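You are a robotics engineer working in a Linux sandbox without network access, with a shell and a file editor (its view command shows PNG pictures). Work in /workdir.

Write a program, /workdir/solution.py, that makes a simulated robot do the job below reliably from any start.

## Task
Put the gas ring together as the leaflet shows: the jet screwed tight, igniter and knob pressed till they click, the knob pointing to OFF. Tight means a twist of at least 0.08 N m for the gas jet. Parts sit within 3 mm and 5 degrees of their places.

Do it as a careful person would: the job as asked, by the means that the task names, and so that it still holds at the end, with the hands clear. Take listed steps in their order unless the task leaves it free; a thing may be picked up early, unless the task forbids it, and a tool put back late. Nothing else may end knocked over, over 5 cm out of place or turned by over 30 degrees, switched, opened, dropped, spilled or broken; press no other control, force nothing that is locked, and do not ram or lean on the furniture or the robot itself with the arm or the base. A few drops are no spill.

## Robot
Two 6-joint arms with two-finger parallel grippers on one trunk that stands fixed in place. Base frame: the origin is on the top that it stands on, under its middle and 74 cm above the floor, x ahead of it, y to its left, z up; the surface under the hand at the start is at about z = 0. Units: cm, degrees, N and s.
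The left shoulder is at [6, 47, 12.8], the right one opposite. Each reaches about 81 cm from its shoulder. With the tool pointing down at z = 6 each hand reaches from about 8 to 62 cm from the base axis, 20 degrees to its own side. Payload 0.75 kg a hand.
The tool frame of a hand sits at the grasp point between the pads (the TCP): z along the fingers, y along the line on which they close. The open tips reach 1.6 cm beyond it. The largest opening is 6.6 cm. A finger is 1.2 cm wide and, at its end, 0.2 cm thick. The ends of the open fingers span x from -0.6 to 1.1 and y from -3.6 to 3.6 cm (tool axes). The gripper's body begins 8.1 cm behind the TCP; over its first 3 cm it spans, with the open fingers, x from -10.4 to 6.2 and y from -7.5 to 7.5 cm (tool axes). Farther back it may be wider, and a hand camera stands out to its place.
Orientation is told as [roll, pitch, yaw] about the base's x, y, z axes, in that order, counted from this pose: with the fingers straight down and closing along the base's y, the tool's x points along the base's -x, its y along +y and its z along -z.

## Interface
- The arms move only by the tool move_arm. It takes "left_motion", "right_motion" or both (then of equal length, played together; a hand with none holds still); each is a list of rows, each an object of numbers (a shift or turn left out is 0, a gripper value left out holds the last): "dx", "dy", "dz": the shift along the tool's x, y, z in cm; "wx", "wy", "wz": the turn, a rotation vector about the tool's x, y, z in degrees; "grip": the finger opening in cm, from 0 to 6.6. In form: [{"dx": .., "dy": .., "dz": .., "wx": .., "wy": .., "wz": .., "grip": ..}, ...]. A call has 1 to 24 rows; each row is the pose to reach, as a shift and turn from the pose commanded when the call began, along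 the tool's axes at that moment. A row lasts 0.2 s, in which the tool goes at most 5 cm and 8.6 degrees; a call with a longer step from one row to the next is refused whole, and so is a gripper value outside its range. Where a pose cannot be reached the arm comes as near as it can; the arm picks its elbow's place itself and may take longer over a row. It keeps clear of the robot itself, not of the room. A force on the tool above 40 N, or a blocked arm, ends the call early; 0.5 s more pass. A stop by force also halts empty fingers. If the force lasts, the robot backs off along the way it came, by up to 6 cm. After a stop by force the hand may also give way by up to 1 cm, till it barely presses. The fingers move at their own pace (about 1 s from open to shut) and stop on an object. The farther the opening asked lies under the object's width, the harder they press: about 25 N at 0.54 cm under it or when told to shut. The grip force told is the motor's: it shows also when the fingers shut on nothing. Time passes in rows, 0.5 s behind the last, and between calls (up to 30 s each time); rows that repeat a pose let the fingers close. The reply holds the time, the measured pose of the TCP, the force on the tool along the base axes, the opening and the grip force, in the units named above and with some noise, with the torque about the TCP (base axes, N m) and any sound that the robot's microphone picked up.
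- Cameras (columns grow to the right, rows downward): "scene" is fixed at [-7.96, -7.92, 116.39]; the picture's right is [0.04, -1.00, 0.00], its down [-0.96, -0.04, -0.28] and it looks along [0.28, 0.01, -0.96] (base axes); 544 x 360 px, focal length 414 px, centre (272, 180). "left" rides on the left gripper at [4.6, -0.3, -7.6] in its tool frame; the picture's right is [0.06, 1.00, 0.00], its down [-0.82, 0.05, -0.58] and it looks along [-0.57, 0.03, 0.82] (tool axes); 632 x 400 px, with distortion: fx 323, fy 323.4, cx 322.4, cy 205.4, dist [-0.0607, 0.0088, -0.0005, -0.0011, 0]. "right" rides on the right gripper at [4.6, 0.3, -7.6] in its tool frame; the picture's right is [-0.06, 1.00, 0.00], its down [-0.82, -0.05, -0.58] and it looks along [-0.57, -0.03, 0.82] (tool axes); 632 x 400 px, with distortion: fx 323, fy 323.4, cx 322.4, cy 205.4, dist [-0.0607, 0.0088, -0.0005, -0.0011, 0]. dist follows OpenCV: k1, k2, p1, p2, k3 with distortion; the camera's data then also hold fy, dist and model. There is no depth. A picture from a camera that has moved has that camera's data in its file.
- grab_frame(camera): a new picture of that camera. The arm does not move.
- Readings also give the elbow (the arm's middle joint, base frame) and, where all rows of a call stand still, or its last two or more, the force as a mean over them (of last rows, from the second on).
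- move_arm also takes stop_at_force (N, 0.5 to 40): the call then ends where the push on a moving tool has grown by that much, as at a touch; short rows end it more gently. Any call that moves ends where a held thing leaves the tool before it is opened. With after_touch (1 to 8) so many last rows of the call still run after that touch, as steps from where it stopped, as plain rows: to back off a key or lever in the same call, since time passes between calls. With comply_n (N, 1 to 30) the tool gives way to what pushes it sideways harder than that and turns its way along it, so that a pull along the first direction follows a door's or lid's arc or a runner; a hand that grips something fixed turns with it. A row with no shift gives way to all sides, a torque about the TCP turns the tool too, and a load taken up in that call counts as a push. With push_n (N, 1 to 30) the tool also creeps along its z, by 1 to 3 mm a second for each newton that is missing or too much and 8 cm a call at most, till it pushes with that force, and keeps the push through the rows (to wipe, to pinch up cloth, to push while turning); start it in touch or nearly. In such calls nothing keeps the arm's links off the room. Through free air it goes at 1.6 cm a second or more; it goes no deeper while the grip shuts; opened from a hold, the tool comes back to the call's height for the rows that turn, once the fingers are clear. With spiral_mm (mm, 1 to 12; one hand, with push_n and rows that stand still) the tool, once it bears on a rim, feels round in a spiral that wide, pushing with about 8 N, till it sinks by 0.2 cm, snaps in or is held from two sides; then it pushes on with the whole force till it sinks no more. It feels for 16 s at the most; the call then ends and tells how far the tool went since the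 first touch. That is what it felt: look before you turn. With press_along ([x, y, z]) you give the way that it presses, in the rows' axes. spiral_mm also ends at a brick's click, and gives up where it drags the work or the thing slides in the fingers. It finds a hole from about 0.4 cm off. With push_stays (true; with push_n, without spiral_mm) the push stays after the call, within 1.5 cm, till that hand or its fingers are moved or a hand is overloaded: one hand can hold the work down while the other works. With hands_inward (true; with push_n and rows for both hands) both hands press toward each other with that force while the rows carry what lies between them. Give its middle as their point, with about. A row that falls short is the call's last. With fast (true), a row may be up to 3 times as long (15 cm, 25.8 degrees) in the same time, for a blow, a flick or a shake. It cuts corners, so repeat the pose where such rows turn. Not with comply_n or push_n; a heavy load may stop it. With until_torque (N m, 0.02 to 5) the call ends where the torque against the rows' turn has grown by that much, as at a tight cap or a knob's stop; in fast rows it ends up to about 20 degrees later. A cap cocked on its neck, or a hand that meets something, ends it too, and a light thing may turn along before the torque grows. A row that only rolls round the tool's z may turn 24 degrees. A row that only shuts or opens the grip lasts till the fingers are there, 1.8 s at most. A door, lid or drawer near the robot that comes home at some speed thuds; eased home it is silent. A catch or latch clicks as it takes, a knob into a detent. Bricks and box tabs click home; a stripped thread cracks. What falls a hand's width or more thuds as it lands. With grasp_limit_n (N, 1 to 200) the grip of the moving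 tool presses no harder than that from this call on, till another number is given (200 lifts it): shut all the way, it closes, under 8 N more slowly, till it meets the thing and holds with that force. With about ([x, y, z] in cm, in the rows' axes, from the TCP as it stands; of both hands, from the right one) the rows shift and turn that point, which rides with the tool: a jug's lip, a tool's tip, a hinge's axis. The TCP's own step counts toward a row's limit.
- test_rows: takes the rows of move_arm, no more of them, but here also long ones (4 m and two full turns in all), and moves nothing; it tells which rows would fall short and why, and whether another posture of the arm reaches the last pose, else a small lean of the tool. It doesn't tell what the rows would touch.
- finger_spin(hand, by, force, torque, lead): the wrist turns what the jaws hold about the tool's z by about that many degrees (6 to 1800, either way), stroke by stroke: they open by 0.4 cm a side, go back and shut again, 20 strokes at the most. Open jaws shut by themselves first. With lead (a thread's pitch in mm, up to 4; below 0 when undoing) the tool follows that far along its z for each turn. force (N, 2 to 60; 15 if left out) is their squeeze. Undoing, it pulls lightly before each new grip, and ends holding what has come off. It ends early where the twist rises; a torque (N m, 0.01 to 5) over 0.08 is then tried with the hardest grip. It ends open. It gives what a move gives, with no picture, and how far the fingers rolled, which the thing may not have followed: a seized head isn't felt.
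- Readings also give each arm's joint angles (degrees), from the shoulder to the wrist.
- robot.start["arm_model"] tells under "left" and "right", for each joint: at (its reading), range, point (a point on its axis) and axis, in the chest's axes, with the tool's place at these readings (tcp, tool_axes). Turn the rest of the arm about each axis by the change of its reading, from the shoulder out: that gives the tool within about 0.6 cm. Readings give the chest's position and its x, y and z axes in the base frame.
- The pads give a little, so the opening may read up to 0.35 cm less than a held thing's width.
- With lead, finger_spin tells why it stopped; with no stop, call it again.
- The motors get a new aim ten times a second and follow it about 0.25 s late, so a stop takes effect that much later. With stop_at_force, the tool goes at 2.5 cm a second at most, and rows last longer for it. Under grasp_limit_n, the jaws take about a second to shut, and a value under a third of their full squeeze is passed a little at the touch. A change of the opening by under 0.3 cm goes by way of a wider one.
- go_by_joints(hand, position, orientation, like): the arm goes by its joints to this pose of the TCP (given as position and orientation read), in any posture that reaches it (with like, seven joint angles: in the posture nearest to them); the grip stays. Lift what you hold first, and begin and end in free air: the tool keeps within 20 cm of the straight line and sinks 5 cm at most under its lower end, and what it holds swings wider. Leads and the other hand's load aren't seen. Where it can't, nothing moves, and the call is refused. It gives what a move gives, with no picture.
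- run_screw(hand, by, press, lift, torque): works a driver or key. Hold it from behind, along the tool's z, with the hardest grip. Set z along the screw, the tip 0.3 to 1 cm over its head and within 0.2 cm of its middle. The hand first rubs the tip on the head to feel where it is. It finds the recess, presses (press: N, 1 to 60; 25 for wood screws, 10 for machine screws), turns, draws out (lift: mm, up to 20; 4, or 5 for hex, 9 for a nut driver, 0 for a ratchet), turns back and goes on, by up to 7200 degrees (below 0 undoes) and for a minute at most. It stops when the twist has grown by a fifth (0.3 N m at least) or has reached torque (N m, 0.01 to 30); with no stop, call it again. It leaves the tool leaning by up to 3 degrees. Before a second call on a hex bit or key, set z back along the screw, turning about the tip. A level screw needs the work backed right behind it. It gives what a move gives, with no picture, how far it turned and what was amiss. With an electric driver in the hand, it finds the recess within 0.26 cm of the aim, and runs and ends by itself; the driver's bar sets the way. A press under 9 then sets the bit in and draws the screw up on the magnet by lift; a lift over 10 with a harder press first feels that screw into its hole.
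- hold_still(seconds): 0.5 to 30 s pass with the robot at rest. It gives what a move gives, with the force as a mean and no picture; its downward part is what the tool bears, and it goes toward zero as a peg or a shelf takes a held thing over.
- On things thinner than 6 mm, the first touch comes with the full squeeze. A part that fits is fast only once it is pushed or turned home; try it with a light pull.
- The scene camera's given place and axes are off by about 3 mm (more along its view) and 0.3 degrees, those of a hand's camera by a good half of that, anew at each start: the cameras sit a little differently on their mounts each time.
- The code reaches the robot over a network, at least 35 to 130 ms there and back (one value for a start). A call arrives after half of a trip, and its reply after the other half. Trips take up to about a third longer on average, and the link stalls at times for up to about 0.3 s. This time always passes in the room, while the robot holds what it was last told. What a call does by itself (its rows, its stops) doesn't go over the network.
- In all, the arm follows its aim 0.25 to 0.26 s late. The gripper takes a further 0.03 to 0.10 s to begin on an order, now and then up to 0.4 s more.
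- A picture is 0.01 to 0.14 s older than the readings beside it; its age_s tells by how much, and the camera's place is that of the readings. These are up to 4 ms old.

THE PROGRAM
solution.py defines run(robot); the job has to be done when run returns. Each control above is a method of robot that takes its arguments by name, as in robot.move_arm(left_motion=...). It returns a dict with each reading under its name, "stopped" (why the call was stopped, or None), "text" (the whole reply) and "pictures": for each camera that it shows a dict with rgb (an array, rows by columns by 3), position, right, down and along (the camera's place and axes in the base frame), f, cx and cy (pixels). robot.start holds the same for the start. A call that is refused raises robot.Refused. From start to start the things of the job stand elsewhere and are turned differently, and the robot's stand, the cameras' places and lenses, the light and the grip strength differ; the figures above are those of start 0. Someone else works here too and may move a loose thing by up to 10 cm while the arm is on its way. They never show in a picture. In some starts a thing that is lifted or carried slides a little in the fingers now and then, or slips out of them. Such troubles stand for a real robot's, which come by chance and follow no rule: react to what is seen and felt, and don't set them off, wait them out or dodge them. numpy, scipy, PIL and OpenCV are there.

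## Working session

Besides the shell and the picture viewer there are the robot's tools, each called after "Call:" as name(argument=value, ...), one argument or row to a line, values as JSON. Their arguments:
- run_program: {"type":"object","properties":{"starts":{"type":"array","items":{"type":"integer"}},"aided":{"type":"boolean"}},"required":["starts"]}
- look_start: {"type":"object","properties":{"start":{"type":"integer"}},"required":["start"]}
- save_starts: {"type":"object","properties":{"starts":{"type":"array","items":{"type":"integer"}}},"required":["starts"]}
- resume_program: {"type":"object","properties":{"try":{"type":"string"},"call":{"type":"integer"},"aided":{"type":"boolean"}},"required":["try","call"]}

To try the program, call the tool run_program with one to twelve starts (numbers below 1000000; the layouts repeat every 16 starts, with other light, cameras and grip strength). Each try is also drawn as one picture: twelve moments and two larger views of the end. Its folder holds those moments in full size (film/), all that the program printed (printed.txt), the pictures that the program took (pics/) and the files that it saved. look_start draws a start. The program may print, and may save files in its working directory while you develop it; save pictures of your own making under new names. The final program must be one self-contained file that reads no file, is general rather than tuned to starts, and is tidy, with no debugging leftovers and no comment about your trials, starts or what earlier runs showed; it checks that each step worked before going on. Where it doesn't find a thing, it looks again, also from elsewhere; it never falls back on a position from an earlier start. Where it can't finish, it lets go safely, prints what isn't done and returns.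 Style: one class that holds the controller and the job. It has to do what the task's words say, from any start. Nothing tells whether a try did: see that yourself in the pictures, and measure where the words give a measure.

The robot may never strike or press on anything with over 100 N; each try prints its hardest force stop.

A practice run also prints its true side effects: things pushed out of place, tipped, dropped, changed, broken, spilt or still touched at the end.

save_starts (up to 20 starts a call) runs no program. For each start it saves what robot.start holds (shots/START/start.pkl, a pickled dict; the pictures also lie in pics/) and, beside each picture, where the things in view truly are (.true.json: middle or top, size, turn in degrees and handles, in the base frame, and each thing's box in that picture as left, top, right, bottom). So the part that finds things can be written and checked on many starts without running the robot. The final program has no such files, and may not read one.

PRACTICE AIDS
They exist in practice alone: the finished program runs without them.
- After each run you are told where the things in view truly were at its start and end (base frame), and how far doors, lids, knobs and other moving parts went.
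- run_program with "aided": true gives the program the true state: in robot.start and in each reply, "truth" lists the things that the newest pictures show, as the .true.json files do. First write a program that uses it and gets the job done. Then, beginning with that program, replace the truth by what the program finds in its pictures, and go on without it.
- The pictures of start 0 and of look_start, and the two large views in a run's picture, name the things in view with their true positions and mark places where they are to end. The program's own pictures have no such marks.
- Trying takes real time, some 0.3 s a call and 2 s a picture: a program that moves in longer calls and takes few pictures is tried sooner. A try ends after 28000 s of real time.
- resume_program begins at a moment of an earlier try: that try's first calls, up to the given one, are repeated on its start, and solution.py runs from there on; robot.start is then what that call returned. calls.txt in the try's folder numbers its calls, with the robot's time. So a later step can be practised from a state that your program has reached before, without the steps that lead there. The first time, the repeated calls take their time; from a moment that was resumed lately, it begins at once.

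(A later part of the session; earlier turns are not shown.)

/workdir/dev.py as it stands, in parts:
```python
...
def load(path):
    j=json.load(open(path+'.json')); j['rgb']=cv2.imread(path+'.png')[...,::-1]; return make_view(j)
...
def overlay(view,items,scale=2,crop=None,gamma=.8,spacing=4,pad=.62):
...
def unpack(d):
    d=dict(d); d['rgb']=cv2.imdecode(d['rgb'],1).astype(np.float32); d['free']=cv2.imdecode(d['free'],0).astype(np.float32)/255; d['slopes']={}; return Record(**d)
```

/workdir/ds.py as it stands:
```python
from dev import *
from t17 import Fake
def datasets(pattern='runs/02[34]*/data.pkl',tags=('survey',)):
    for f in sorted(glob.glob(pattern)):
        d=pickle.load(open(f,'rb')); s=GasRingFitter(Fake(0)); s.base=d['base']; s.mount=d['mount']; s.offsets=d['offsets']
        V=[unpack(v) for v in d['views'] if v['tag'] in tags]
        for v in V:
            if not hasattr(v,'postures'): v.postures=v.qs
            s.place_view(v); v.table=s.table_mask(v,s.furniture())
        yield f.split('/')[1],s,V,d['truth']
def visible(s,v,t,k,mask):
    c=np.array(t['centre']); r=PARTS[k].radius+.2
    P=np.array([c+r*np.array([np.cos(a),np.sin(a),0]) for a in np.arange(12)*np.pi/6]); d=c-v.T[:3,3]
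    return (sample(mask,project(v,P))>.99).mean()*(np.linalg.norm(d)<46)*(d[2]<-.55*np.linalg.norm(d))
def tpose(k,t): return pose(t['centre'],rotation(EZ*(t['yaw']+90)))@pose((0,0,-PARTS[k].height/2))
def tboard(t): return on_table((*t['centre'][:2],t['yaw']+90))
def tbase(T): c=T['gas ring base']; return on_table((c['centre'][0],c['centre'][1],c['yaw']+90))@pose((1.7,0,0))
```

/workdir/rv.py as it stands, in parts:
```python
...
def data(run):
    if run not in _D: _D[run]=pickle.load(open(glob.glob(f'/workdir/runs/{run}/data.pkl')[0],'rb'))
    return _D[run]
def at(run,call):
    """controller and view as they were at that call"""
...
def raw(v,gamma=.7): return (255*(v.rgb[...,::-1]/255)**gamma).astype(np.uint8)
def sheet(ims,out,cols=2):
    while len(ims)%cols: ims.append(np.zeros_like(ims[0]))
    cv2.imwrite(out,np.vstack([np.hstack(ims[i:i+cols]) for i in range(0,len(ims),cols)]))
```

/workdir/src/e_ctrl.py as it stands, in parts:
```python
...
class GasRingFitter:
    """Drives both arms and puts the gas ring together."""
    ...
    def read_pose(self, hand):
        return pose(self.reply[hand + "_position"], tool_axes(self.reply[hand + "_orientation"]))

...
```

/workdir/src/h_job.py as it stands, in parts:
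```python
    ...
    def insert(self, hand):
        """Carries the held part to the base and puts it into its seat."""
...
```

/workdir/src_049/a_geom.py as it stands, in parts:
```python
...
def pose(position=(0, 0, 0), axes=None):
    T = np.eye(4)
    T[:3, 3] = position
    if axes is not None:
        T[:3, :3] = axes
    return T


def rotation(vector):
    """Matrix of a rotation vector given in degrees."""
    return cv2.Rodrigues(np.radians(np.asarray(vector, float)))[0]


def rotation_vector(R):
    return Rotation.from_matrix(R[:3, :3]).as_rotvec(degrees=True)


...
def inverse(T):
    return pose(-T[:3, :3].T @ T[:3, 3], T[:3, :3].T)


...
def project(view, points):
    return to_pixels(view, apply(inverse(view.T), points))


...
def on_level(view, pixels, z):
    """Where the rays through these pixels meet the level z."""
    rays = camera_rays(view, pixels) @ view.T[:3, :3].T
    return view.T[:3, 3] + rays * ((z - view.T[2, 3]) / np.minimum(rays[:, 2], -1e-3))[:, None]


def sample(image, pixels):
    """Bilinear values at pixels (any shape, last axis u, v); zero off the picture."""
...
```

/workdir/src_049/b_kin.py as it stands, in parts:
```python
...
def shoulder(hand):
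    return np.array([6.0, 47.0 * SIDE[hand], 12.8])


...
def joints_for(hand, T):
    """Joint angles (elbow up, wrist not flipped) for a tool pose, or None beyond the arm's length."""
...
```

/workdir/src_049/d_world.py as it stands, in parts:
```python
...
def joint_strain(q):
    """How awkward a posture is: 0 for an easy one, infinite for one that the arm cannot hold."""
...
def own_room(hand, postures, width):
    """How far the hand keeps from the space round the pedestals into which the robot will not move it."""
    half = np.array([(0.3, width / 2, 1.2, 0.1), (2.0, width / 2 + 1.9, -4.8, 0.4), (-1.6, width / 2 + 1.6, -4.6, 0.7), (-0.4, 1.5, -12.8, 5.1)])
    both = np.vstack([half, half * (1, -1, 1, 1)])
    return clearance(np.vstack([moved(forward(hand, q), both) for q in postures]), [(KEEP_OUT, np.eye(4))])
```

```bash
cd /workdir && head -60 runs/050_start263/log.txt | cut -c1-170; cat src/f_plan.py
```

```text
scene base [32.19 3.93] #5
calib [31.89 4.04] [-0.53 -0.24 0.33 0.98 -0.21 3.81] [-1.11 -0.43 0.27 2.05 -0.13 -1.62]
survey: wall-base 63.5 boards 2 missing []
    pan support [32.37 28.11 1.07] 
    drip bowl [33.78 -20.53 0.97] 
    flame crown [37.18 -35.41 0.93] 
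    burner cover [10.40 -9.32 0.12] 
    burner body [23.41 -41.09 1.19] 
    control knob [24.82 48.43 0.85] 
    gas jet [12.94 32.94 0.03] 
    igniter [20.54 44.57 0.96] 
CHECKPOINT 68 gas jet t=130 real=267
  examine failed gas jet #72 2 [12.94 32.94 0.03] 
  search gas jet #72-137 [43.44 -5.24 1.45] 
  examine failed gas jet #141 2 [43.44 -5.24 1.45] 
  examine failed gas jet #145 2 [43.30 -0.90 0.03] 
  search gas jet #145-216 False 
  search gas jet #216-284 False 
  search gas jet #284-347 False 
  search gas jet #347-413 [42.42 -0.90 0.84] 
  examine failed gas jet #418 2 [42.42 -0.90 0.84] 
!! TROUBLE in try_part #418 the gas jet was not found
  examine failed gas jet #422 2 [12.94 32.94 0.03] 
  search gas jet #422-480 [43.26 0.07 0.66] 
  examine failed gas jet #485 2 [43.26 0.07 0.66] 
  tell_ends [1.00 -0.01 0.04] [1.00 0.04 0.01] #492
located gas jet #492 [42.53 -3.18 3.25] 
!! TROUBLE in try_part #492 the gas jet cannot be gripped where it lies
  examine failed gas jet #496 2 [42.53 -3.18 3.25] 
  examine failed gas jet #500 2 [42.41 -1.23 0.82] 
!! TROUBLE in try_part #500 the gas jet was not found
  tell_ends [1.00 -0.00 0.02] [1.00 -0.00 0.01] #506
located gas jet #506 [42.47 -3.15 3.14] 
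!! TROUBLE in try_part #506 the gas jet cannot be gripped where it lies
  tell_ends [1.00 0.01 -0.00] [1.00 -0.01 0.02] #512
located gas jet #512 [42.54 -3.18 3.02] 
!! TROUBLE in try_part #512 the gas jet cannot be gripped where it lies
  tell_ends [1.00 -0.00 0.01] [1.00 -0.01 0.01] #518
located gas jet #518 [42.49 -3.14 3.02] 
!! TROUBLE in try_part #518 the gas jet cannot be gripped where it lies
  tell_ends [1.00 0.01 0.00] [1.00 0.00 0.02] #524
located gas jet #524 [42.52 -3.15 2.98] 
!! TROUBLE in try_part #524 the gas jet cannot be gripped where it lies
  tell_ends [1.00 0.00 0.01] [1.00 0.00 0.02] #530
located gas jet #530 [42.56 -3.10 2.85] 
!! TROUBLE in try_part #530 the gas jet cannot be gripped where it lies
  tell_ends [1.00 -0.00 0.04] [1.00 -0.00 0.01] #536
located gas jet #536 [42.56 -3.00 3.02] 
!! TROUBLE in try_part #536 the gas jet cannot be gripped where it lies
  tell_ends [1.00 -0.00 0.03] [1.00 0.00 0.00] #542
located gas jet #542 [42.53 -3.08 3.12] 
!! TROUBLE in try_part #542 the gas jet cannot be gripped where it lies
  tell_ends [1.00 -0.00 0.01] [1.00 -0.00 0.01] #548
located gas jet #548 [42.51 -3.18 3.02] 
!! TROUBLE in try_part #548 the gas jet cannot be gripped where it lies
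  tell_ends [1.00 0.00 -0.01] [1.00 0.01 -0.01] #554
located gas jet #554 [42.46 -3.14 3.02] 
!! TROUBLE in try_part #554 the gas jet cannot be gripped where it lies
  tell_ends [1.00 0.01 -0.00] [1.00 0.01 0.01] #560
located gas jet #560 [42.50 -3.00 3.00] 

    # ------------------------------------------------------------ planning

    def furniture(self):
        """What stands on the table for good: the robot's own posts, the base, and the leaflet behind it."""
        posts = [(MAST + PEDESTALS, np.eye(4))]
        return posts if self.base is None else posts + [(LEAFLET, self.base @ LEAFLET_ON_BASE), (BASE, self.base)]

    def parts(self, without=None):
        return [(PARTS[name].solids, T) for name, T in self.places.items() if name != without]

    def surfaces(self, without=None):
        """What a part can lie on."""
        boards = [(BOARD + HOLDER if T[1, 3] > self.base[1, 3] else BOARD, T) for T in self.boards]
        return [(TABLE, np.eye(4))] + ([] if self.base is None else [(BASE, self.base)]) + boards + self.parts(without)

    def ground(self, name, point):
        return relief(self.surfaces(name), point, 1.45 * PARTS[name].radius + 2)

    def dropped(self, name, T):
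        """The pose of the part if it falls from T and stands upright."""
        point = apply(T, PARTS[name].middle)
        return resting(name, rotation(heading(T[:2, 0]) * EZ), point, self.ground(name, point))

    def grounded(self, name):
        """The pose of a loose part, freed of the error in height: it touches what it lies on."""
        T = self.places[name]
        points = apply(T, PARTS[name].skin)
        gap = np.min(points[:, 2] - self.ground(name, apply(T, PARTS[name].middle))(points))
        return T if abs(gap) > 0.6 or self.over_base(T) else shifted(T, -gap * EZ)

    def obstacles(self, without=None):
        return self.surfaces(without) + [(WALL, pose((0, self.wall, 0)))] + self.furniture()[:2]

    def carried(self, hand, width=None):
        """Spheres for the fingers and for what they hold."""
        spheres, load = finger_spheres(self.width(hand) if width is None else width), self.load[hand]
        return np.vstack([spheres, moved(load.in_tool, PARTS[load.name].spheres)]) if load else spheres

    def gap(self, hand, postures, carried, obstacles, mind_other_arm=False):
        spheres = np.vstack([arm_spheres(hand, q, carried) for q in postures])
        least = clearance(spheres, obstacles)
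        if mind_other_arm:
            other = OTHER[hand]
            theirs = arm_spheres(other, self.joints(other), finger_spheres(self.width(other))[::6])
            least = min(least, (cdist(spheres[:, :3], theirs[:, :3]) - spheres[:, 3:] - theirs[:, 3]).min() - 1.5)
        return least

    def route(self, hand, goal, width=None):
        """Joint angles to pass on the way to the posture goal, or None. Where it can, the way leads above all loose parts."""
        start, carried, obstacles = self.joints(hand), self.carried(hand, width), self.obstacles()

        def room(postures):
            return min(self.gap(hand, postures, carried, obstacles, True), own_room(hand, postures - self.offsets[hand], width or self.width(hand)) + 0.1)

        def lowest(q):
            spheres = arm_spheres(hand, q, carried)
            return (spheres[:, 2] - spheres[:, 3]).min()

        def free(a, b, floor, margin):
            count = int(np.abs((b - a) * (1.1, 1.1, 0.8, 0.4, 0.4, 0.2)).max() / 1.2) + 2
            wanted = min([margin] + [end - 0.15 for end, q in zip(ends, (start, goal)) if q is a or q is b])
            postures = np.linspace(a, b, count)
            return all(lowest(q) > floor for q in postures[::3]) and all(room(postures[first::4]) > wanted for first in (2, 0, 1, 3) if first < count)

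        def raised(q, height, inward=0.0):
            T = forward(hand, q)
            outward = unit((T[:3, 3] - shoulder(hand)) * (1, 1, 0))
            for lean in range(0, 41, 5):
                turn = (lean if q[2] < 90 else -lean) * np.cross(outward, EZ)
                lifted = joints_for(hand, nudged(T, np.r_[height * EZ - inward * outward, turn]))
                if joint_strain(lifted) < max(2, joint_strain(q)):
                    return lifted
            return q

        def options():
            yield []
            lifts = [max(CRUISE - lowest(q), 0) for q in (start, goal)]
            for more in ((0, 0), (3, 3), (7, 3), (3, 7), (7, 7), (12, 12)):
                first, last = (raised(q, lift + extra) for q, lift, extra in zip((start, goal), lifts, more))
                yield [first, last]
                yield [first, raised((first + last) / 2, 2, 8), last]
                yield [first, raised((first + last) / 2, 0, -7), last]
            chance = np.random.default_rng(1)
            for _ in range(80):
                first, last = (raised(q, chance.uniform(1, 12), chance.uniform(-2, 6)) for q in (start, goal))
                between = [first + (last - first) * share + chance.normal(0, (6, 0, 0, 0, 8, 25))
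                           for share in np.sort(chance.uniform(0.1, 0.9, chance.integers(1, 3)))]
                yield [first, *(raised(q, chance.uniform(0, 10), chance.uniform(-6, 18)) for q in between), last]

        ends = [room(q[None]) for q in (start, goal)]
        for floor, margin in ((CRUISE - 1.2, 1.2), (CRUISE - 1.2, 0.6), (-np.inf, 1.2), (-np.inf, 0.4)):
            for via in options():
                stops = [start, *via, goal]
                floors = [-np.inf, *[floor] * (len(via) - 1), -np.inf] if via else [floor]
                if all(joint_strain(q) < np.inf for q in via) and all(free(*leg, margin) for leg in zip(stops, stops[1:], floors)):
                    return stops[1:]
        return None

    def travel(self, hand, goal, grip=None):
        """Takes the tool through free air to the pose goal."""
        q, self.busy = joints_for(hand, goal), hand
        self.park(OTHER[hand])
        if not self.command_known[hand]:
            self.relax(hand)
        path = None if q is None else self.route(hand, q, grip)
        if path is None:
            raise Trouble("no free way for the %s arm" % hand)
        if not self.follow(hand, path, grip):
            raise Trouble("the %s arm was stopped on its way" % hand)
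        if np.linalg.norm(difference(self.tool(hand), goal)[:2]) > 0.85:
            self.lose_command(hand)
            self.relax(hand)
            self.glide(hand, goal)

    def park(self, hand, place=PARKED):
        """Takes the arm aside. True if it had to move."""
        goal = pose(np.multiply(place, (1, SIDE[hand], 1)), TOOL_DOWN)
        if np.linalg.norm(self.tool(hand)[:3, 3] - goal[:3, 3]) < 3:
            return False
        if not self.command_known[hand]:
            self.relax(hand)
        path = self.route(hand, joints_for(hand, goal))
        return path is not None and self.follow(hand, path)

    def is_barred(self, hand, T):
        """True for a tool pose much like one on the way to which the arm would have met the robot's body."""
        return any(other == hand and np.linalg.norm(difference(T, goal) / (3, 3, 6, 9, 9, 14)) < 1 for other, goal in self.barred)

    def stroke_cost(self, hand, T, rise, width, obstacles):
        """What it costs to come down by rise to the tool pose T with that opening; infinite where that cannot be done."""
        postures = [joints_for(hand, shifted(T, share * rise)) for share in (0, 0.3, 1)]
        strain = max(joint_strain(q) for q in postures)
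        if strain == np.inf or self.is_barred(hand, T):
            return np.inf
        body = min(self.gap(hand, postures, np.zeros((0, 4)), obstacles), own_room(hand, postures - self.offsets[hand], width))
        if body < 0.25:
            return np.inf
        fingers = clearance(np.vstack([moved(shifted(T, share * rise), finger_spheres(width)) for share in (0, 0.15, 0.3, 0.6)]), obstacles)
        return strain + 1.2 * ramp(0.8 - fingers, 0, 0.8) ** 2 + 2 * ramp(1.2 - body, 0, 1) ** 2 if fingers > -0.1 else np.inf

    @staticmethod
    def way_up(T):
        """The steepest way along which open fingers at T slide off what lies between them."""
        return unit(EZ - T[2, 1] * T[:3, 1])

    def plan_move(self, name, start, goals, holds=None, limit=14.0, first=False):
        """The best (or the first) hand, grasp and goal to take a part from the pose start to one of the poses goals, or None."""
        part, obstacles, options = PARTS[name], self.obstacles(name), []
        upright_goal = tilt_of(goals[0]) < 5
        for number, grip in enumerate(holds or part.holds):
            tools = start @ grip.tools
            for index in np.flatnonzero((tools[:, 2, 2] < -0.45) & (np.abs(tools[:, 2, 1]) < 0.45)):
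                T, (yaw, tilt) = tools[index], grip.angles[index]
                for hand in HANDS:
                    cost = grip.cost + (max(np.degrees(np.arccos(min(-T[2, 2], 1))), abs(tilt) * upright_goal) / 25) ** 2 + 8 * T[2, 1] ** 2
                    cost += sum(1.5 for other, way in self.tried if other == hand and abs(way @ T[:3, 1]) > 0.85)
                    if cost < limit and np.linalg.norm(T[:3, 3] - shoulder(hand)) < 80:
                        options.append(Record(cost=cost, strain=joint_strain(joints_for(hand, T)), hand=hand, hold=grip, tilt=tilt,
                                              tool=grip.tools[index], kind=(hand, number, tilt, 0 if part.round else yaw)))
        best, endings = None, {}
        for option in sorted(options, key=lambda option: option.cost + option.strain):
            if option.cost + option.strain >= limit or first and best:
                break
            if endings.get(option.kind, True):
                T = start @ option.tool
                option.cost += self.stroke_cost(option.hand, T, HOVER * self.way_up(T), option.hold.opening, obstacles)
                if option.cost < limit and option.kind not in endings:
                    endings[option.kind] = self.plan_ending(option.hand, name, option.tool, option.hold, goals)
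                ending = endings.get(option.kind)
                if ending and option.cost + ending.cost < limit:
                    best, limit = option, option.cost + ending.cost
                    best.cost, best.goal = limit, ending.goal
        return best

    def plan_ending(self, hand, name, tool, grip, goals):
        """The best goal and turn to set down a part that is held with the tool at that pose in its frame, or None."""
        part, obstacles, best = PARTS[name], self.obstacles(name), None
        options = [(goal, goal @ turned(EZ, turn)) for goal in goals for turn in part.turns]
        options = [(joint_strain(joints_for(hand, T @ tool)), goal, T) for goal, T in options
                   if (T @ tool)[2, 2] < -0.3 and abs((T @ tool)[2, 1]) < 0.3]
        for strain, goal, T in sorted(options, key=lambda option: option[0]):
            if strain >= (best.cost if best else np.inf):
                break
            cost = self.stroke_cost(hand, T @ tool, (part.entry + 2.5) * EZ, min(grip.width + 1.0, WIDE), obstacles)
            if cost < (best.cost if best else np.inf):
                best = Record(cost=cost, goal=goal, pose=T)
        return best

    def spare_places(self, name):
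        """Level, free spots for a part on the base's deck and on the table, the nearest to the knob's spindle first."""
        part, others = PARTS[name], self.parts(name) + self.furniture()[:2]
        points = [apply(self.base, (-12.2, y, 0)) for y in (4.7, -4.7) if part.radius < 3.5]
        points += sorted(self.table_cells()[::3], key=lambda point: np.linalg.norm(point - apply(self.base, (SPINDLE_X, 0, 0))))
        ring = part.skin[:, :2] * (1 + 0.5 / part.radius) @ np.eye(2, 3)
        for point in points:
            heights = relief(self.surfaces(name), point, 1.45 * part.radius + 1)(point + ring)
            T = pose((point[0], point[1], heights.max()), self.base[:3, :3])
            if np.ptp(heights) < 0.6 * (heights.min() > 5) + 0.1 and clearance(moved(T, part.spheres), others) > 1.4:
                yield shifted(T, -np.ptp(heights) * EZ)

    def plan_detour(self, name, start, seat, limit):
        """A move to a spare place from which the part can go on. A part that cannot be set upright at once is set down
        askew, so that it tips upright, or else on its side, turned another way."""
        part, spots = PARTS[name], list(itertools.islice(self.spare_places(name), 40))
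        spots = [spot for n, spot in enumerate(spots) if all(np.linalg.norm(spot[:3, 3] - other[:3, 3]) > 5 for other in spots[:n:2])]
        holds = part.holds + DETOUR_HOLDS.get(name, [])
        for tilt in DETOURS.get(name, (0,)) if tilt_of(start) > 45 else (0,):
            best, turns = None, [turned(EZ, turn) @ turned(EY, tilt) for turn in (range(0, 360, 30) if tilt or not part.round else (0,))]
            for spot in spots[:8]:
                goals = [spot @ shifted(T, -apply(T, part.skin)[:, 2].min() * EZ - apply(T, part.middle) * (1, 1, 0)) for T in turns]
                if tilt > 45 or not part.round:
                    goals = [goal for goal in goals if self.plan_move(name, goal, [seat], limit=7.5 if tilt else 4.5, first=True)]
                elif not self.plan_move(name, spot, [seat], limit=4.5, first=True):
                    continue
                best = goals and self.plan_move(name, start, goals, holds, best.cost - 0.5 if best else limit) or best
                if best and best.cost < 4:
                    break
            if best:
                return best
        return None
```

```bash
cd /workdir && cat > t85.py <<'E'
from rv import *
run='050_start263'; k=JET
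lay=pickle.load(open('layouts.pkl','rb')); print([ (t['name'],t['centre'],t['tilt']) for t in (lay[7].values() if isinstance(lay[7],dict) else lay[7]) if 'jet' in t['name']])
ims=[]
for c in (70,72,420,422):
    s,v=at(run,c); ims.append(overlay(v,[(PARTS[k].solids,s.places[k])],scale=1))
for c in (492,):
    s,v=at(run,c); ims.append(overlay(v,[(PARTS[k].solids,s.places[k])],scale=1))
s,v=at(run,72); ims.append(cv2.resize(overlay(v,[(PARTS[k].solids,s.places[k])],crop=400,pad=2.5),(632,400)))
sheet(ims,'v/a.png',3)
E
python t85.py
```

```text
[('gas jet', [12.6, 32.9, 0.9], 0)]
```

View /workdir/v/a.png

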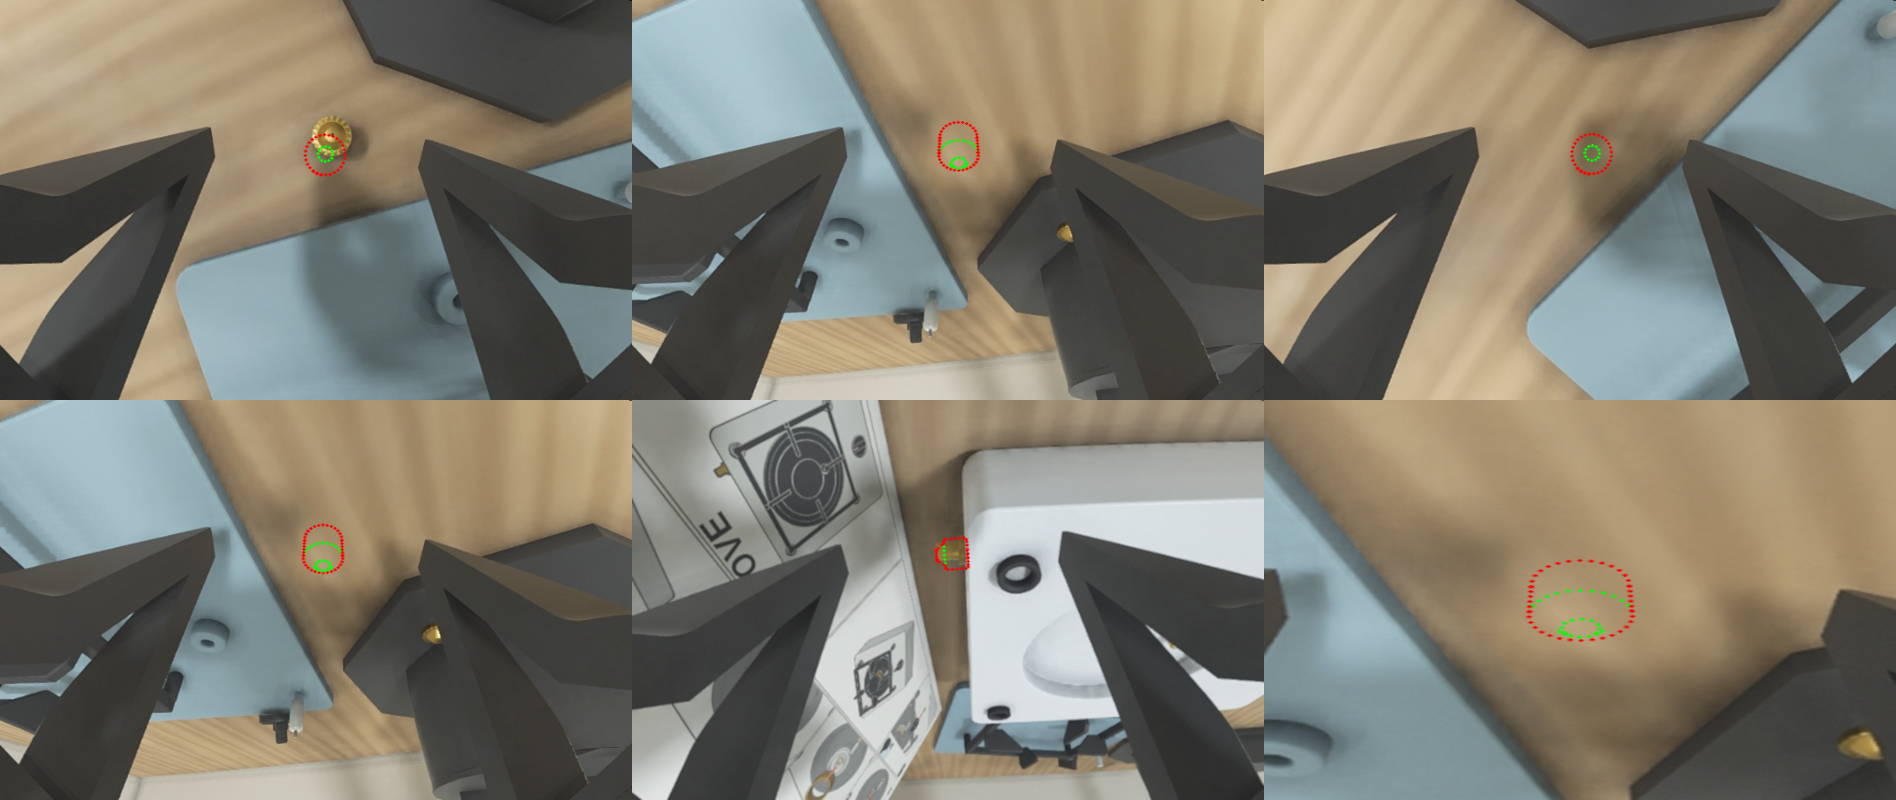

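```bash
cd /workdir && grep -n "PEDESTAL\|MAST\|LEAFLET" -A3 src/d_world.py | head -60; cat src/d_world.py | sed -n 40,101p; cat > t86.py <<'E'
from rv import *
run='050_start263'; k=JET
s,v=at(run,72); _,v2=at(run,422)
# find brass blob pixels
P=[]
for w,uv in ((v,(1065-632,234)),(v2,(432,634-400))):
    for z in (0.8,1.2,1.6,2.5): print(z,on_level(w,np.array([uv],float),z)[0].round(1),end=' ')
    print()
p=on_level(v,np.array([(433,234)],float),1.3)[0]
L=[]
for q in data(run)['views']:
    if q['call']<72: continue
    w=unpack(q); uv=project(w,p[None])
    if sample(w.free,uv)[0]>.99 and np.linalg.norm(w.T[:3,3]-p)<40: L.append((np.linalg.norm(w.T[:3,3]-p),q['call'],w,uv[0]))
ims=[]
for d,c,w,uv in sorted(L,key=lambda x:x[0])[:8]:
    print(c,round(d),w.T[:3,3].round(0)); r=int(5*323/d); M=np.array([[190/r,0,190-uv[0]*190/r],[0,190/r,190-uv[1]*190/r]])
    ims.append(cv2.warpAffine(raw(w),M,(380,380),flags=cv2.INTER_CUBIC))
sheet(ims,'v/a.png',4)
E
python t86.py
```

```text
89:LEAFLET = [block("paper", [(x, y, z) for x, z in ((-9.65, 0), (9.65, 0), (0, 26.5)) for y in (-25, 25)])]
90:LEAFLET_ON_BASE = pose((24.2, 0, 0))
91-WALL = [block("wall", upright(rectangle(-100, 150, 0, 40), 0, 120))]
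92:MAST = [lathe("robot", [(0, 0), (6, 0), (6, 12), (5, 16), (5, 70), (0, 70)])]
93:PEDESTALS = [lathe("robot", [(0, 0), (10.5, 0), (10.5, 7), (6.5, 12), (5.5, 17), (0, 17)], shoulder(hand)[:2]) for hand in HANDS]
94-KEEP_OUT = [lathe("robot", [(0, -2), (11.5, -2), (11.5, 9.4), (0, 9.4)], shoulder(hand)[:2]) for hand in HANDS]
95-
96-
HAND_BODY = np.array([(x, y, -9.8, 2.7) for x in (-1.7, 1.7) for y in (-6, -3, 0, 3, 6)]
                     + [(5.3, y, -8.3, 2.0) for y in (-0.6, 0.6)] + [(-9, y, -12.2, 3.6) for y in (-1, 1)]
                     + [(-5, 0, -12.5, 2.8), (0, 0, -14, 4.0), (0, 0, -19.5, 4.3)])
FINGER = np.array([(x0 + (x1 - x0) * u, y0 + (y1 - y0) * v, z, radius)
                   for z, x0, x1, y0, y1, radius in ((1.55, -0.15, 0.85, 0.05, 0.15, 0.05), (1.0, -0.35, 0.95, 0.05, 0.4, 0.05),
                                                     (0.3, -0.6, 1.1, 0.1, 0.7, 0.05), (-0.6, -0.9, 1.25, 0.2, 1.1, 0.1),
                                                     (-1.7, -1.3, 1.45, 0.3, 1.6, 0.2), (-2.9, -1.7, 1.7, 0.5, 2.1, 0.3),
                                                     (-4.2, -2.2, 2.3, 0.7, 2.5, 0.5), (-5.6, -2.6, 2.7, 1.0, 2.3, 0.9))
                   for u in (0, 0.5, 1) for v in (0, 1)])


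def finger_spheres(width):
    one = FINGER + (0, width / 2, 0, 0)
    return np.vstack([one, one * (1, -1, 1, 1)])


def arm_spheres(hand, q, carried):
    """Spheres that fill the arm and its hand; carried are further ones that ride on the tool."""
    upper, fore, _, _, tool = arm_frames(hand, q)
    links = [(*apply(upper, (x, 0, z)), 4.6) for x, z in ((0, 12), (0, 18), (0, 24), (0, 29.5), (6, 30))]
    links += [(*apply(fore, (0, 0, z)), 4.3) for z in (6, 12, 18, 24)]
    return np.vstack([links, moved(tool, np.vstack([HAND_BODY, carried]))])


def blank(view, mask, spheres):
    """Clears the mask where the picture shows these spheres."""
    spheres = moved(inverse(view.T), spheres)
    for pixel, (x, y, depth, radius) in zip(to_pixels(view, spheres[:, :3]), spheres):
        if depth > radius:
            size = view.lens[0, 0] * (radius + 0.5) * np.linalg.norm((x, y, depth)) / depth ** 2
            cv2.circle(mask, tuple(map(int, pixel)), int(size), 0, -1)


def joint_strain(q):
    """How awkward a posture is: 0 for an easy one, infinite for one that the arm cannot hold."""
    if q is None:
        return np.inf
    room = np.minimum(q - JOINT_LOW, JOINT_HIGH - q)
    if room.min() < 3 or q[2] < 26 or q[4] < 14 or abs(q[3]) > 110:
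        return np.inf
    return float(np.sum(ramp(12 - room, 0, 9) ** 2) + 2 * ramp(50 - q[2], 0, 24) ** 2 + ramp(40 - q[4], 0, 26) ** 2
                 + 0.3 * (q[3] / 60) ** 2 + 0.15 * (q[5] / 120) ** 2)


TABLE = [block("wood", upright(rectangle(-60, 140, -140, 140), -30, 0))]
BOARD_TOP = 1.0
BOARD_HALF = np.array([15.0, 12.5])
BOARD = [prism("blue", rectangle(-BOARD_HALF[0], BOARD_HALF[0], -BOARD_HALF[1], BOARD_HALF[1]), 0, BOARD_TOP)]
HOLDER = [lathe("blue", [(0.35, BOARD_TOP), (1.05, BOARD_TOP), (1.05, 2.0), (0.35, 2.0)], (-9.3, 0))]
LEAFLET = [block("paper", [(x, y, z) for x, z in ((-9.65, 0), (9.65, 0), (0, 26.5)) for y in (-25, 25)])]
LEAFLET_ON_BASE = pose((24.2, 0, 0))
WALL = [block("wall", upright(rectangle(-100, 150, 0, 40), 0, 120))]
MAST = [lathe("robot", [(0, 0), (6, 0), (6, 12), (5, 16), (5, 70), (0, 70)])]
PEDESTALS = [lathe("robot", [(0, 0), (10.5, 0), (10.5, 7), (6.5, 12), (5.5, 17), (0, 17)], shoulder(hand)[:2]) for hand in HANDS]
KEEP_OUT = [lathe("robot", [(0, -2), (11.5, -2), (11.5, 9.4), (0, 9.4)], shoulder(hand)[:2]) for hand in HANDS]


def own_room(hand, postures, width):
    """How far the hand keeps from the space round the pedestals into which the robot will not move it."""
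    half = np.array([(0.3, width / 2, 1.2, 0.1), (2.0, width / 2 + 1.9, -4.8, 0.4), (-1.6, width / 2 + 1.6, -4.6, 0.7), (-0.4, 1.5, -12.8, 5.1)])
    both = np.vstack([half, half * (1, -1, 1, 1)])
    return clearance(np.vstack([moved(forward(hand, q), both) for q in postures]), [(KEEP_OUT, np.eye(4))])
0.8 [10.1 41.5  0.8] 1.2 [10.1 40.8  1.2] 1.6 [10.1 40.2  1.6] 2.5 [ 9.9 38.8  2.5] 
0.8 [10.  41.3  0.8] 1.2 [ 9.9 40.6  1.2] 1.6 [ 9.9 40.   1.6] 2.5 [ 9.8 38.6  2.5] 
422 19 [ 9. 25. 11.]
72 19 [ 9. 25. 12.]
79 22 [22. 39. 20.]
150 26 [24. 45. 22.]
424 27 [12. 23. 21.]
428 27 [12. 22. 21.]
472 28 [26. 42. 24.]
314 30 [29. 44. 25.]
```

View /workdir/v/a.png

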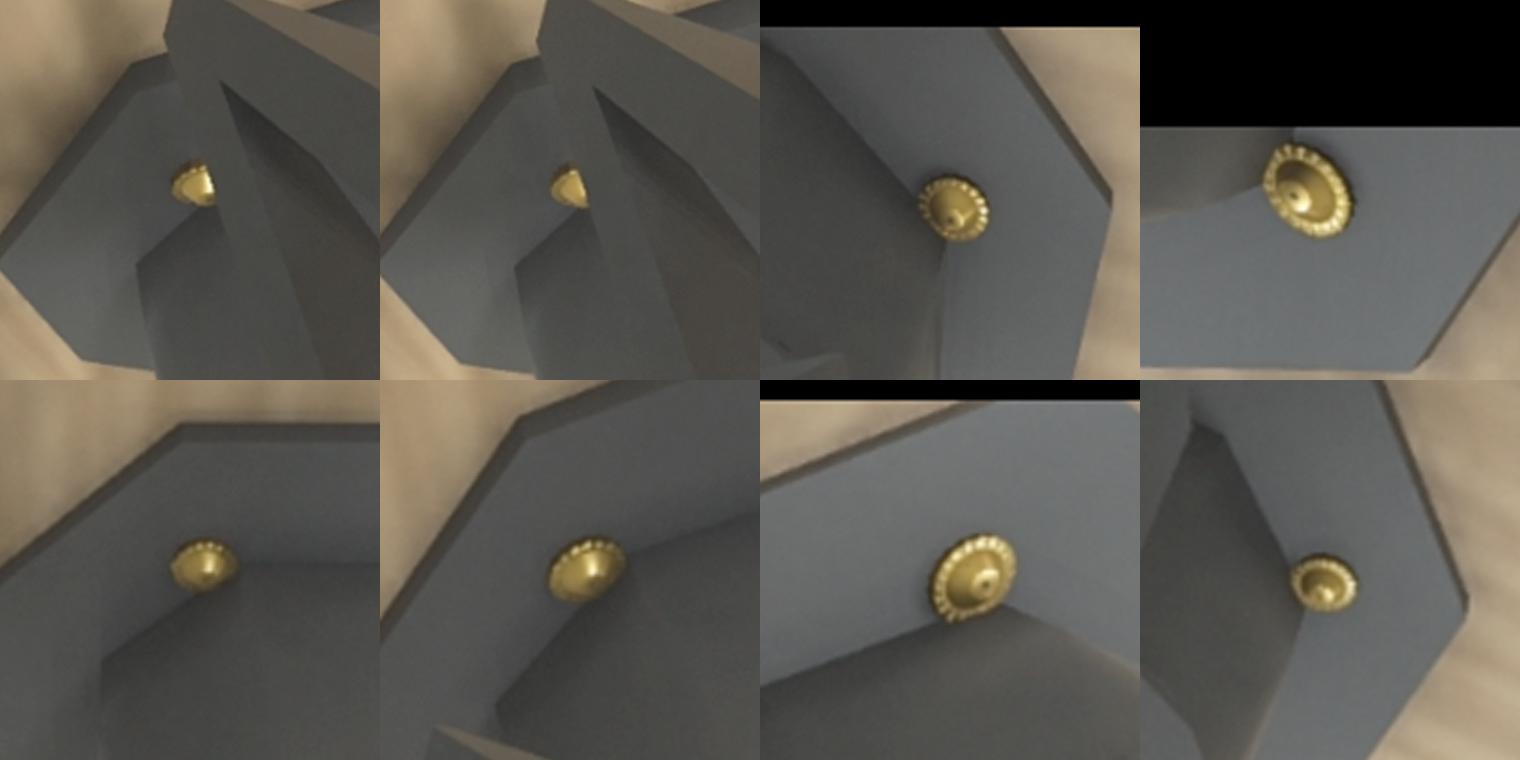

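```bash
cd /workdir && cat > solution.py <<'E'
import sys; sys.path.insert(0,'/workdir')
from exp import *
import re
def run(robot):
    s=GasRingFitter(robot); hand='left'; f=open('log.txt','w')
    start=s.read_pose(hand); sh=shoulder(hand)*(1,1,0)
    for az in (-60,0):
      out=rotation(az*EZ)@np.array([1.,0,0])
      for tilt in (20,35,50,65):
       for roll in (0,90,180):
        axes=rotation(az*EZ)@rotation(tilt*EY)@TOOL_DOWN@rotation(roll*EZ)
        Ts=[pose(sh+out*r+1.6*EZ,axes) for r in np.arange(22,5.9,-1.0)]
        rows=[]
        for T in Ts:
            l=inverse(start)@T; rows.append(dict(zip(("dx","dy","dz","wx","wy","wz"),map(float,np.r_[l[:3,3],rotation_vector(l)])),grip=3.0))
        try: t=robot.test_rows(left_motion=rows)['text']
        except Exception as e: t='REF '+str(e)
        qs=[joints_for(hand,T) for T in Ts]
        mine=[22-i for i,q in enumerate(qs) if q is None or own_room(hand,[q],3.0)<0]
        print(az,tilt,roll,'z',axes[:,2].round(2),'mine',mine[:1],'strain',[round(joint_strain(q),1) for q in qs[::7]],t[:400].replace('\n',' '),file=f)
E
awk '/CHECKPOINT.*control knob/{f=1} f' runs/050_start261/log.txt | cut -c1-140 | head -75
```

```text
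CHECKPOINT 424 control knob t=598 real=911
located control knob #428 [45.47 46.75 0.84] 
approach control knob left tilt 0 cost 0.1 pad [0.35 1.05] goal [23.26 5.10 6.20] T0 real=921
  down q0.71  miss [-0.10 -0.00 0.05 0.48 0.66 0.50] #438 F[-3.60 0.00 1.50] w3.19
  load q0.64 s0.74 [0.30 -0.01 0.00 0.01 -0.35 5.19]  #441 F[1.20 -0.40 -1.90] w1.28
  load q0.69 s0.77 [0.13 0.02 -0.16 -0.29 -5.08 0.50]  #444 F[1.10 -0.60 -0.30] w1.28
     base [-0.02 -0.05 -0.09 -0.16 -0.11 -0.04]
      SEEN [0.12 0.01 4.10] y-0.5 t5.3 
  load q0.71 s0.81 [0.01 0.00 -0.06 0.01 -1.19 0.01]  #448 F[-0.70 0.10 0.50] w1.28
     base [0.02 -0.01 0.02 -0.10 -0.08 0.01]
      SEEN [0.02 0.00 1.92] y-0.0 t1.2 
  lined up [-0.01 -0.04 1.56 -0.16 1.28 -0.12] #451 F[-0.20 0.00 0.90] w1.28
  lowered 0.28 [0.03 -0.06 0.28 -0.36 -0.37 -0.29] #455 F[-0.90 0.50 9.50] w1.28 
    #456 t=653.2 ['the left tool went since the first touch: [0.01, 0.05, -0.1]']
  SPIRAL [-0.00 0.05 -0.12 0.20 0.22 -3.08] #456 F[-1.30 2.60 6.70] w1.28 
  press_home False #461 F[-4.80 9.70 26.00] w1.28
  load q0.73 s0.83 [0.03 -0.00 -0.04 0.16 -2.28 0.46]  #464 F[0.50 -0.40 -0.70] w1.28
     base [0.01 0.02 0.02 -0.16 -0.08 0.04]
      SEEN [0.05 -0.08 0.77] y-4.3 t2.6 
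  load q0.72 s0.82 [0.02 -0.00 -0.02 0.18 -0.15 0.01]  #466 F[0.30 -1.40 -1.40] w1.28
     base [0.00 0.03 -0.00 0.04 -0.04 -0.01]
      SEEN [-0.02 -0.09 2.02] y-0.1 t0.2 
  lined up [0.02 0.00 1.54 0.94 0.26 -0.04] #472 F[-0.50 2.20 -0.20] w1.28
  lowered 0.62 [-0.00 -0.12 0.63 -0.70 -0.27 -0.16] #475 F[0.80 -3.20 5.70] w1.28 
    #476 t=687.6 ['the left tool went since the first touch: [0.03, 0.01, -0.33]']
  SPIRAL [0.04 0.01 -0.33 -0.30 0.12 -0.96] #476 F[1.00 -1.20 6.90] w1.28 
  press_home False #481 F[-1.80 6.50 19.50] w1.28
  load q0.69 s0.81 [-0.01 0.00 0.04 -0.22 -0.56 0.73]  #484 F[1.40 -1.90 -0.10] w1.26
     base [-0.01 -0.07 -0.02 -0.11 -0.04 -0.15]
      SEEN [-0.01 0.00 1.07] y-1.9 t0.6 
  load q0.69 s0.79 [0.00 0.00 -0.01 -0.11 -0.29 0.10]  #487 F[0.40 -2.00 -1.00] w1.26
     base [0.03 0.00 -0.01 -0.10 -0.05 0.04]
      SEEN [-0.03 0.09 1.92] y0.0 t1.7 
  lined up [-0.04 -0.02 1.69 0.36 0.20 0.01] #491 F[-1.20 3.30 -0.40] w1.27
  lowered 0.60 [-0.01 -0.08 0.60 -0.40 -0.06 -0.26] #494 F[-1.10 -0.40 3.70] w1.27 
    #495 t=720.4 ['the left tool went since the first touch: [-0.01, 0.04, -0.31]']
  SPIRAL [-0.02 0.04 -0.34 -0.53 -0.82 -1.23] #495 F[4.80 -12.70 5.90] w1.27 
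  press_home False #500 F[1.80 -2.00 18.00] w1.27
!! TROUBLE in try_part #502 the control knob does not go into its seat
  load q0.67 s0.80 [-0.01 0.00 0.08 -0.01 0.09 0.74]  #506 F[1.00 0.30 0.80] w1.27
  lowered 0.92 [0.02 0.02 0.92 0.01 -0.27 0.26] #509 F[-2.00 0.30 15.30] w1.27 
located control knob #516 [45.72 46.74 0.95] 
approach control knob left tilt 0 cost 1.6 pad [0.35 1.05] goal [23.25 5.12 6.20] T0 real=1378
  down q0.71  miss [-0.01 0.00 0.04 -0.15 0.30 0.17] #524 F[1.80 0.30 3.30] w3.17
  load q0.65 s0.80 [0.18 0.00 -0.10 -0.02 -0.39 1.85]  #527 F[0.90 -0.40 -2.60] w1.28
  load q0.68 s0.75 [0.11 0.01 -0.08 0.01 -6.14 0.52]  #530 F[0.10 0.40 0.60] w1.28
     base False
!! TROUBLE in try_part #530 the base does not show
  load q0.67 s0.78 [-0.02 -0.00 0.07 0.18 0.14 5.35]  #534 F[0.30 0.40 0.70] w1.25
  lowered 0.81 [0.10 -0.01 0.80 0.01 -0.73 0.03] #537 F[-2.00 0.30 14.10] w1.25 
scene base [35.57 4.76] #542
located control knob #546 [45.97 46.80 0.87] 
approach control knob left tilt 0 cost 3.1 pad [0.35 1.05] goal [23.25 5.12 6.20] T0 real=1434
  down q0.70  miss [0.02 0.02 0.05 -0.17 0.14 0.12] #553 F[2.00 0.20 5.20] w3.21
  load q0.68 s0.80 [0.16 -0.00 -0.11 -0.60 -5.60 -0.45]  #556 F[-0.30 -0.20 -1.70] w1.27
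  load q0.68 s0.77 [0.04 -0.00 -0.08 -0.04 -2.03 -6.39]  #559 F[0.30 -0.80 0.70] w1.27
     base False
!! TROUBLE in try_part #559 the base does not show
  load q0.69 s0.78 [-0.00 -0.01 0.03 0.60 0.47 -0.30]  #563 F[1.10 -0.70 0.20] w1.26
  lowered 0.89 [0.01 0.17 0.89 0.34 -0.15 -0.24] #566 F[-4.70 0.70 13.40] w1.26 
scene base [35.61 4.75] #571
  examine failed control knob #575 2 [45.97 46.89 1.15] 
located control knob #579 [39.02 45.80 0.92] 
approach control knob left tilt 0 cost 4.6 pad [0.35 1.05] goal [23.25 5.12 6.20] T0 real=1507
  down q0.71  miss [-0.02 0.07 0.04 0.30 -0.01 0.34] #587 F[1.10 0.10 2.20] w3.19
  load q0.65 s0.83 [-0.02 0.01 -0.00 -0.03 -0.63 1.99]  #590 F[1.10 -0.10 -2.80] w1.25
  load q0.64 s0.77 [0.03 0.01 -0.13 -0.47 -0.20 0.18]  #592 F[1.00 -0.10 0.00] w1.25
     base False
!! TROUBLE in try_part #592 the base does not show
  load q0.71 s0.84 [0.07 0.00 0.01 0.29 -5.13 6.46]  #596 F[0.70 0.30 1.00] w1.26
  lowered 0.72 [0.06 -0.05 0.71 0.04 -0.35 0.17] #599 F[-4.20 0.60 13.90] w1.26 
scene base [35.61 4.75] #604
located control knob #608 [39.08 45.59 1.04] 
approach control knob left tilt 0 cost 6.1 pad [0.35 1.05] goal [23.25 5.12 6.20] T0 real=1579
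  down q0.72  miss [0.06 0.05 0.03 0.35 0.03 0.26] #615 F[0.60 -0.40 1.60] w3.21
```

Call:
run_program(
  starts=[7],
)

```text
start 7: the program ran to its end; ended at 2 s after 24 calls; force stops 0; side effects: none; picture: runs/051_start7/film.png
truly, at the start (base frame, cm): gas ring base middle [30.0, 4.0, 3.8], turned -90.0 degrees; drip bowl middle [33.9, -20.7, 1.9], turned 25.0 degrees; burner body middle [24.1, -42.5, 2.2], turned -92.0 degrees; flame crown middle [37.3, -35.5, 1.7], turned 64.0 degrees; burner cover middle [10.3, -9.3, 0.7], turned 4.0 degrees; pan support middle [32.5, 28.1, 3.4], turned -18.0 degrees; gas jet middle [12.6, 32.9, 0.9], turned -87.0 degrees; control knob middle [24.8, 48.8, 1.9], turned -33.0 degrees; blue board middle [31.5, 33.5, 1.0], turned -102.0 degrees; leaflet middle [55.5, 4.0, 13.3], turned -90.0 degrees; blue board middle [31.5, -25.5, 0.5], turned -78.0 degrees
truly, at the end (base frame, cm): gas ring base middle [30.0, 4.0, 3.8], turned -90.0 degrees; drip bowl middle [33.9, -20.7, 1.9], turned 25.0 degrees; burner body middle [24.1, -42.5, 2.2], turned -92.0 degrees; flame crown middle [37.3, -35.5, 1.7], turned 64.0 degrees; burner cover middle [10.3, -9.3, 0.7], turned 4.0 degrees; pan support middle [32.5, 28.1, 3.4], turned -18.0 degrees; gas jet middle [12.6, 32.9, 0.9], turned -87.0 degrees; control knob middle [24.8, 48.8, 1.9], turned -33.0 degrees; blue board middle [31.5, 33.5, 1.0], turned -102.0 degrees; leaflet middle [55.5, 4.0, 13.3], turned -90.0 degrees; blue board middle [31.5, -25.5, 0.5], turned -78.0 degrees
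```

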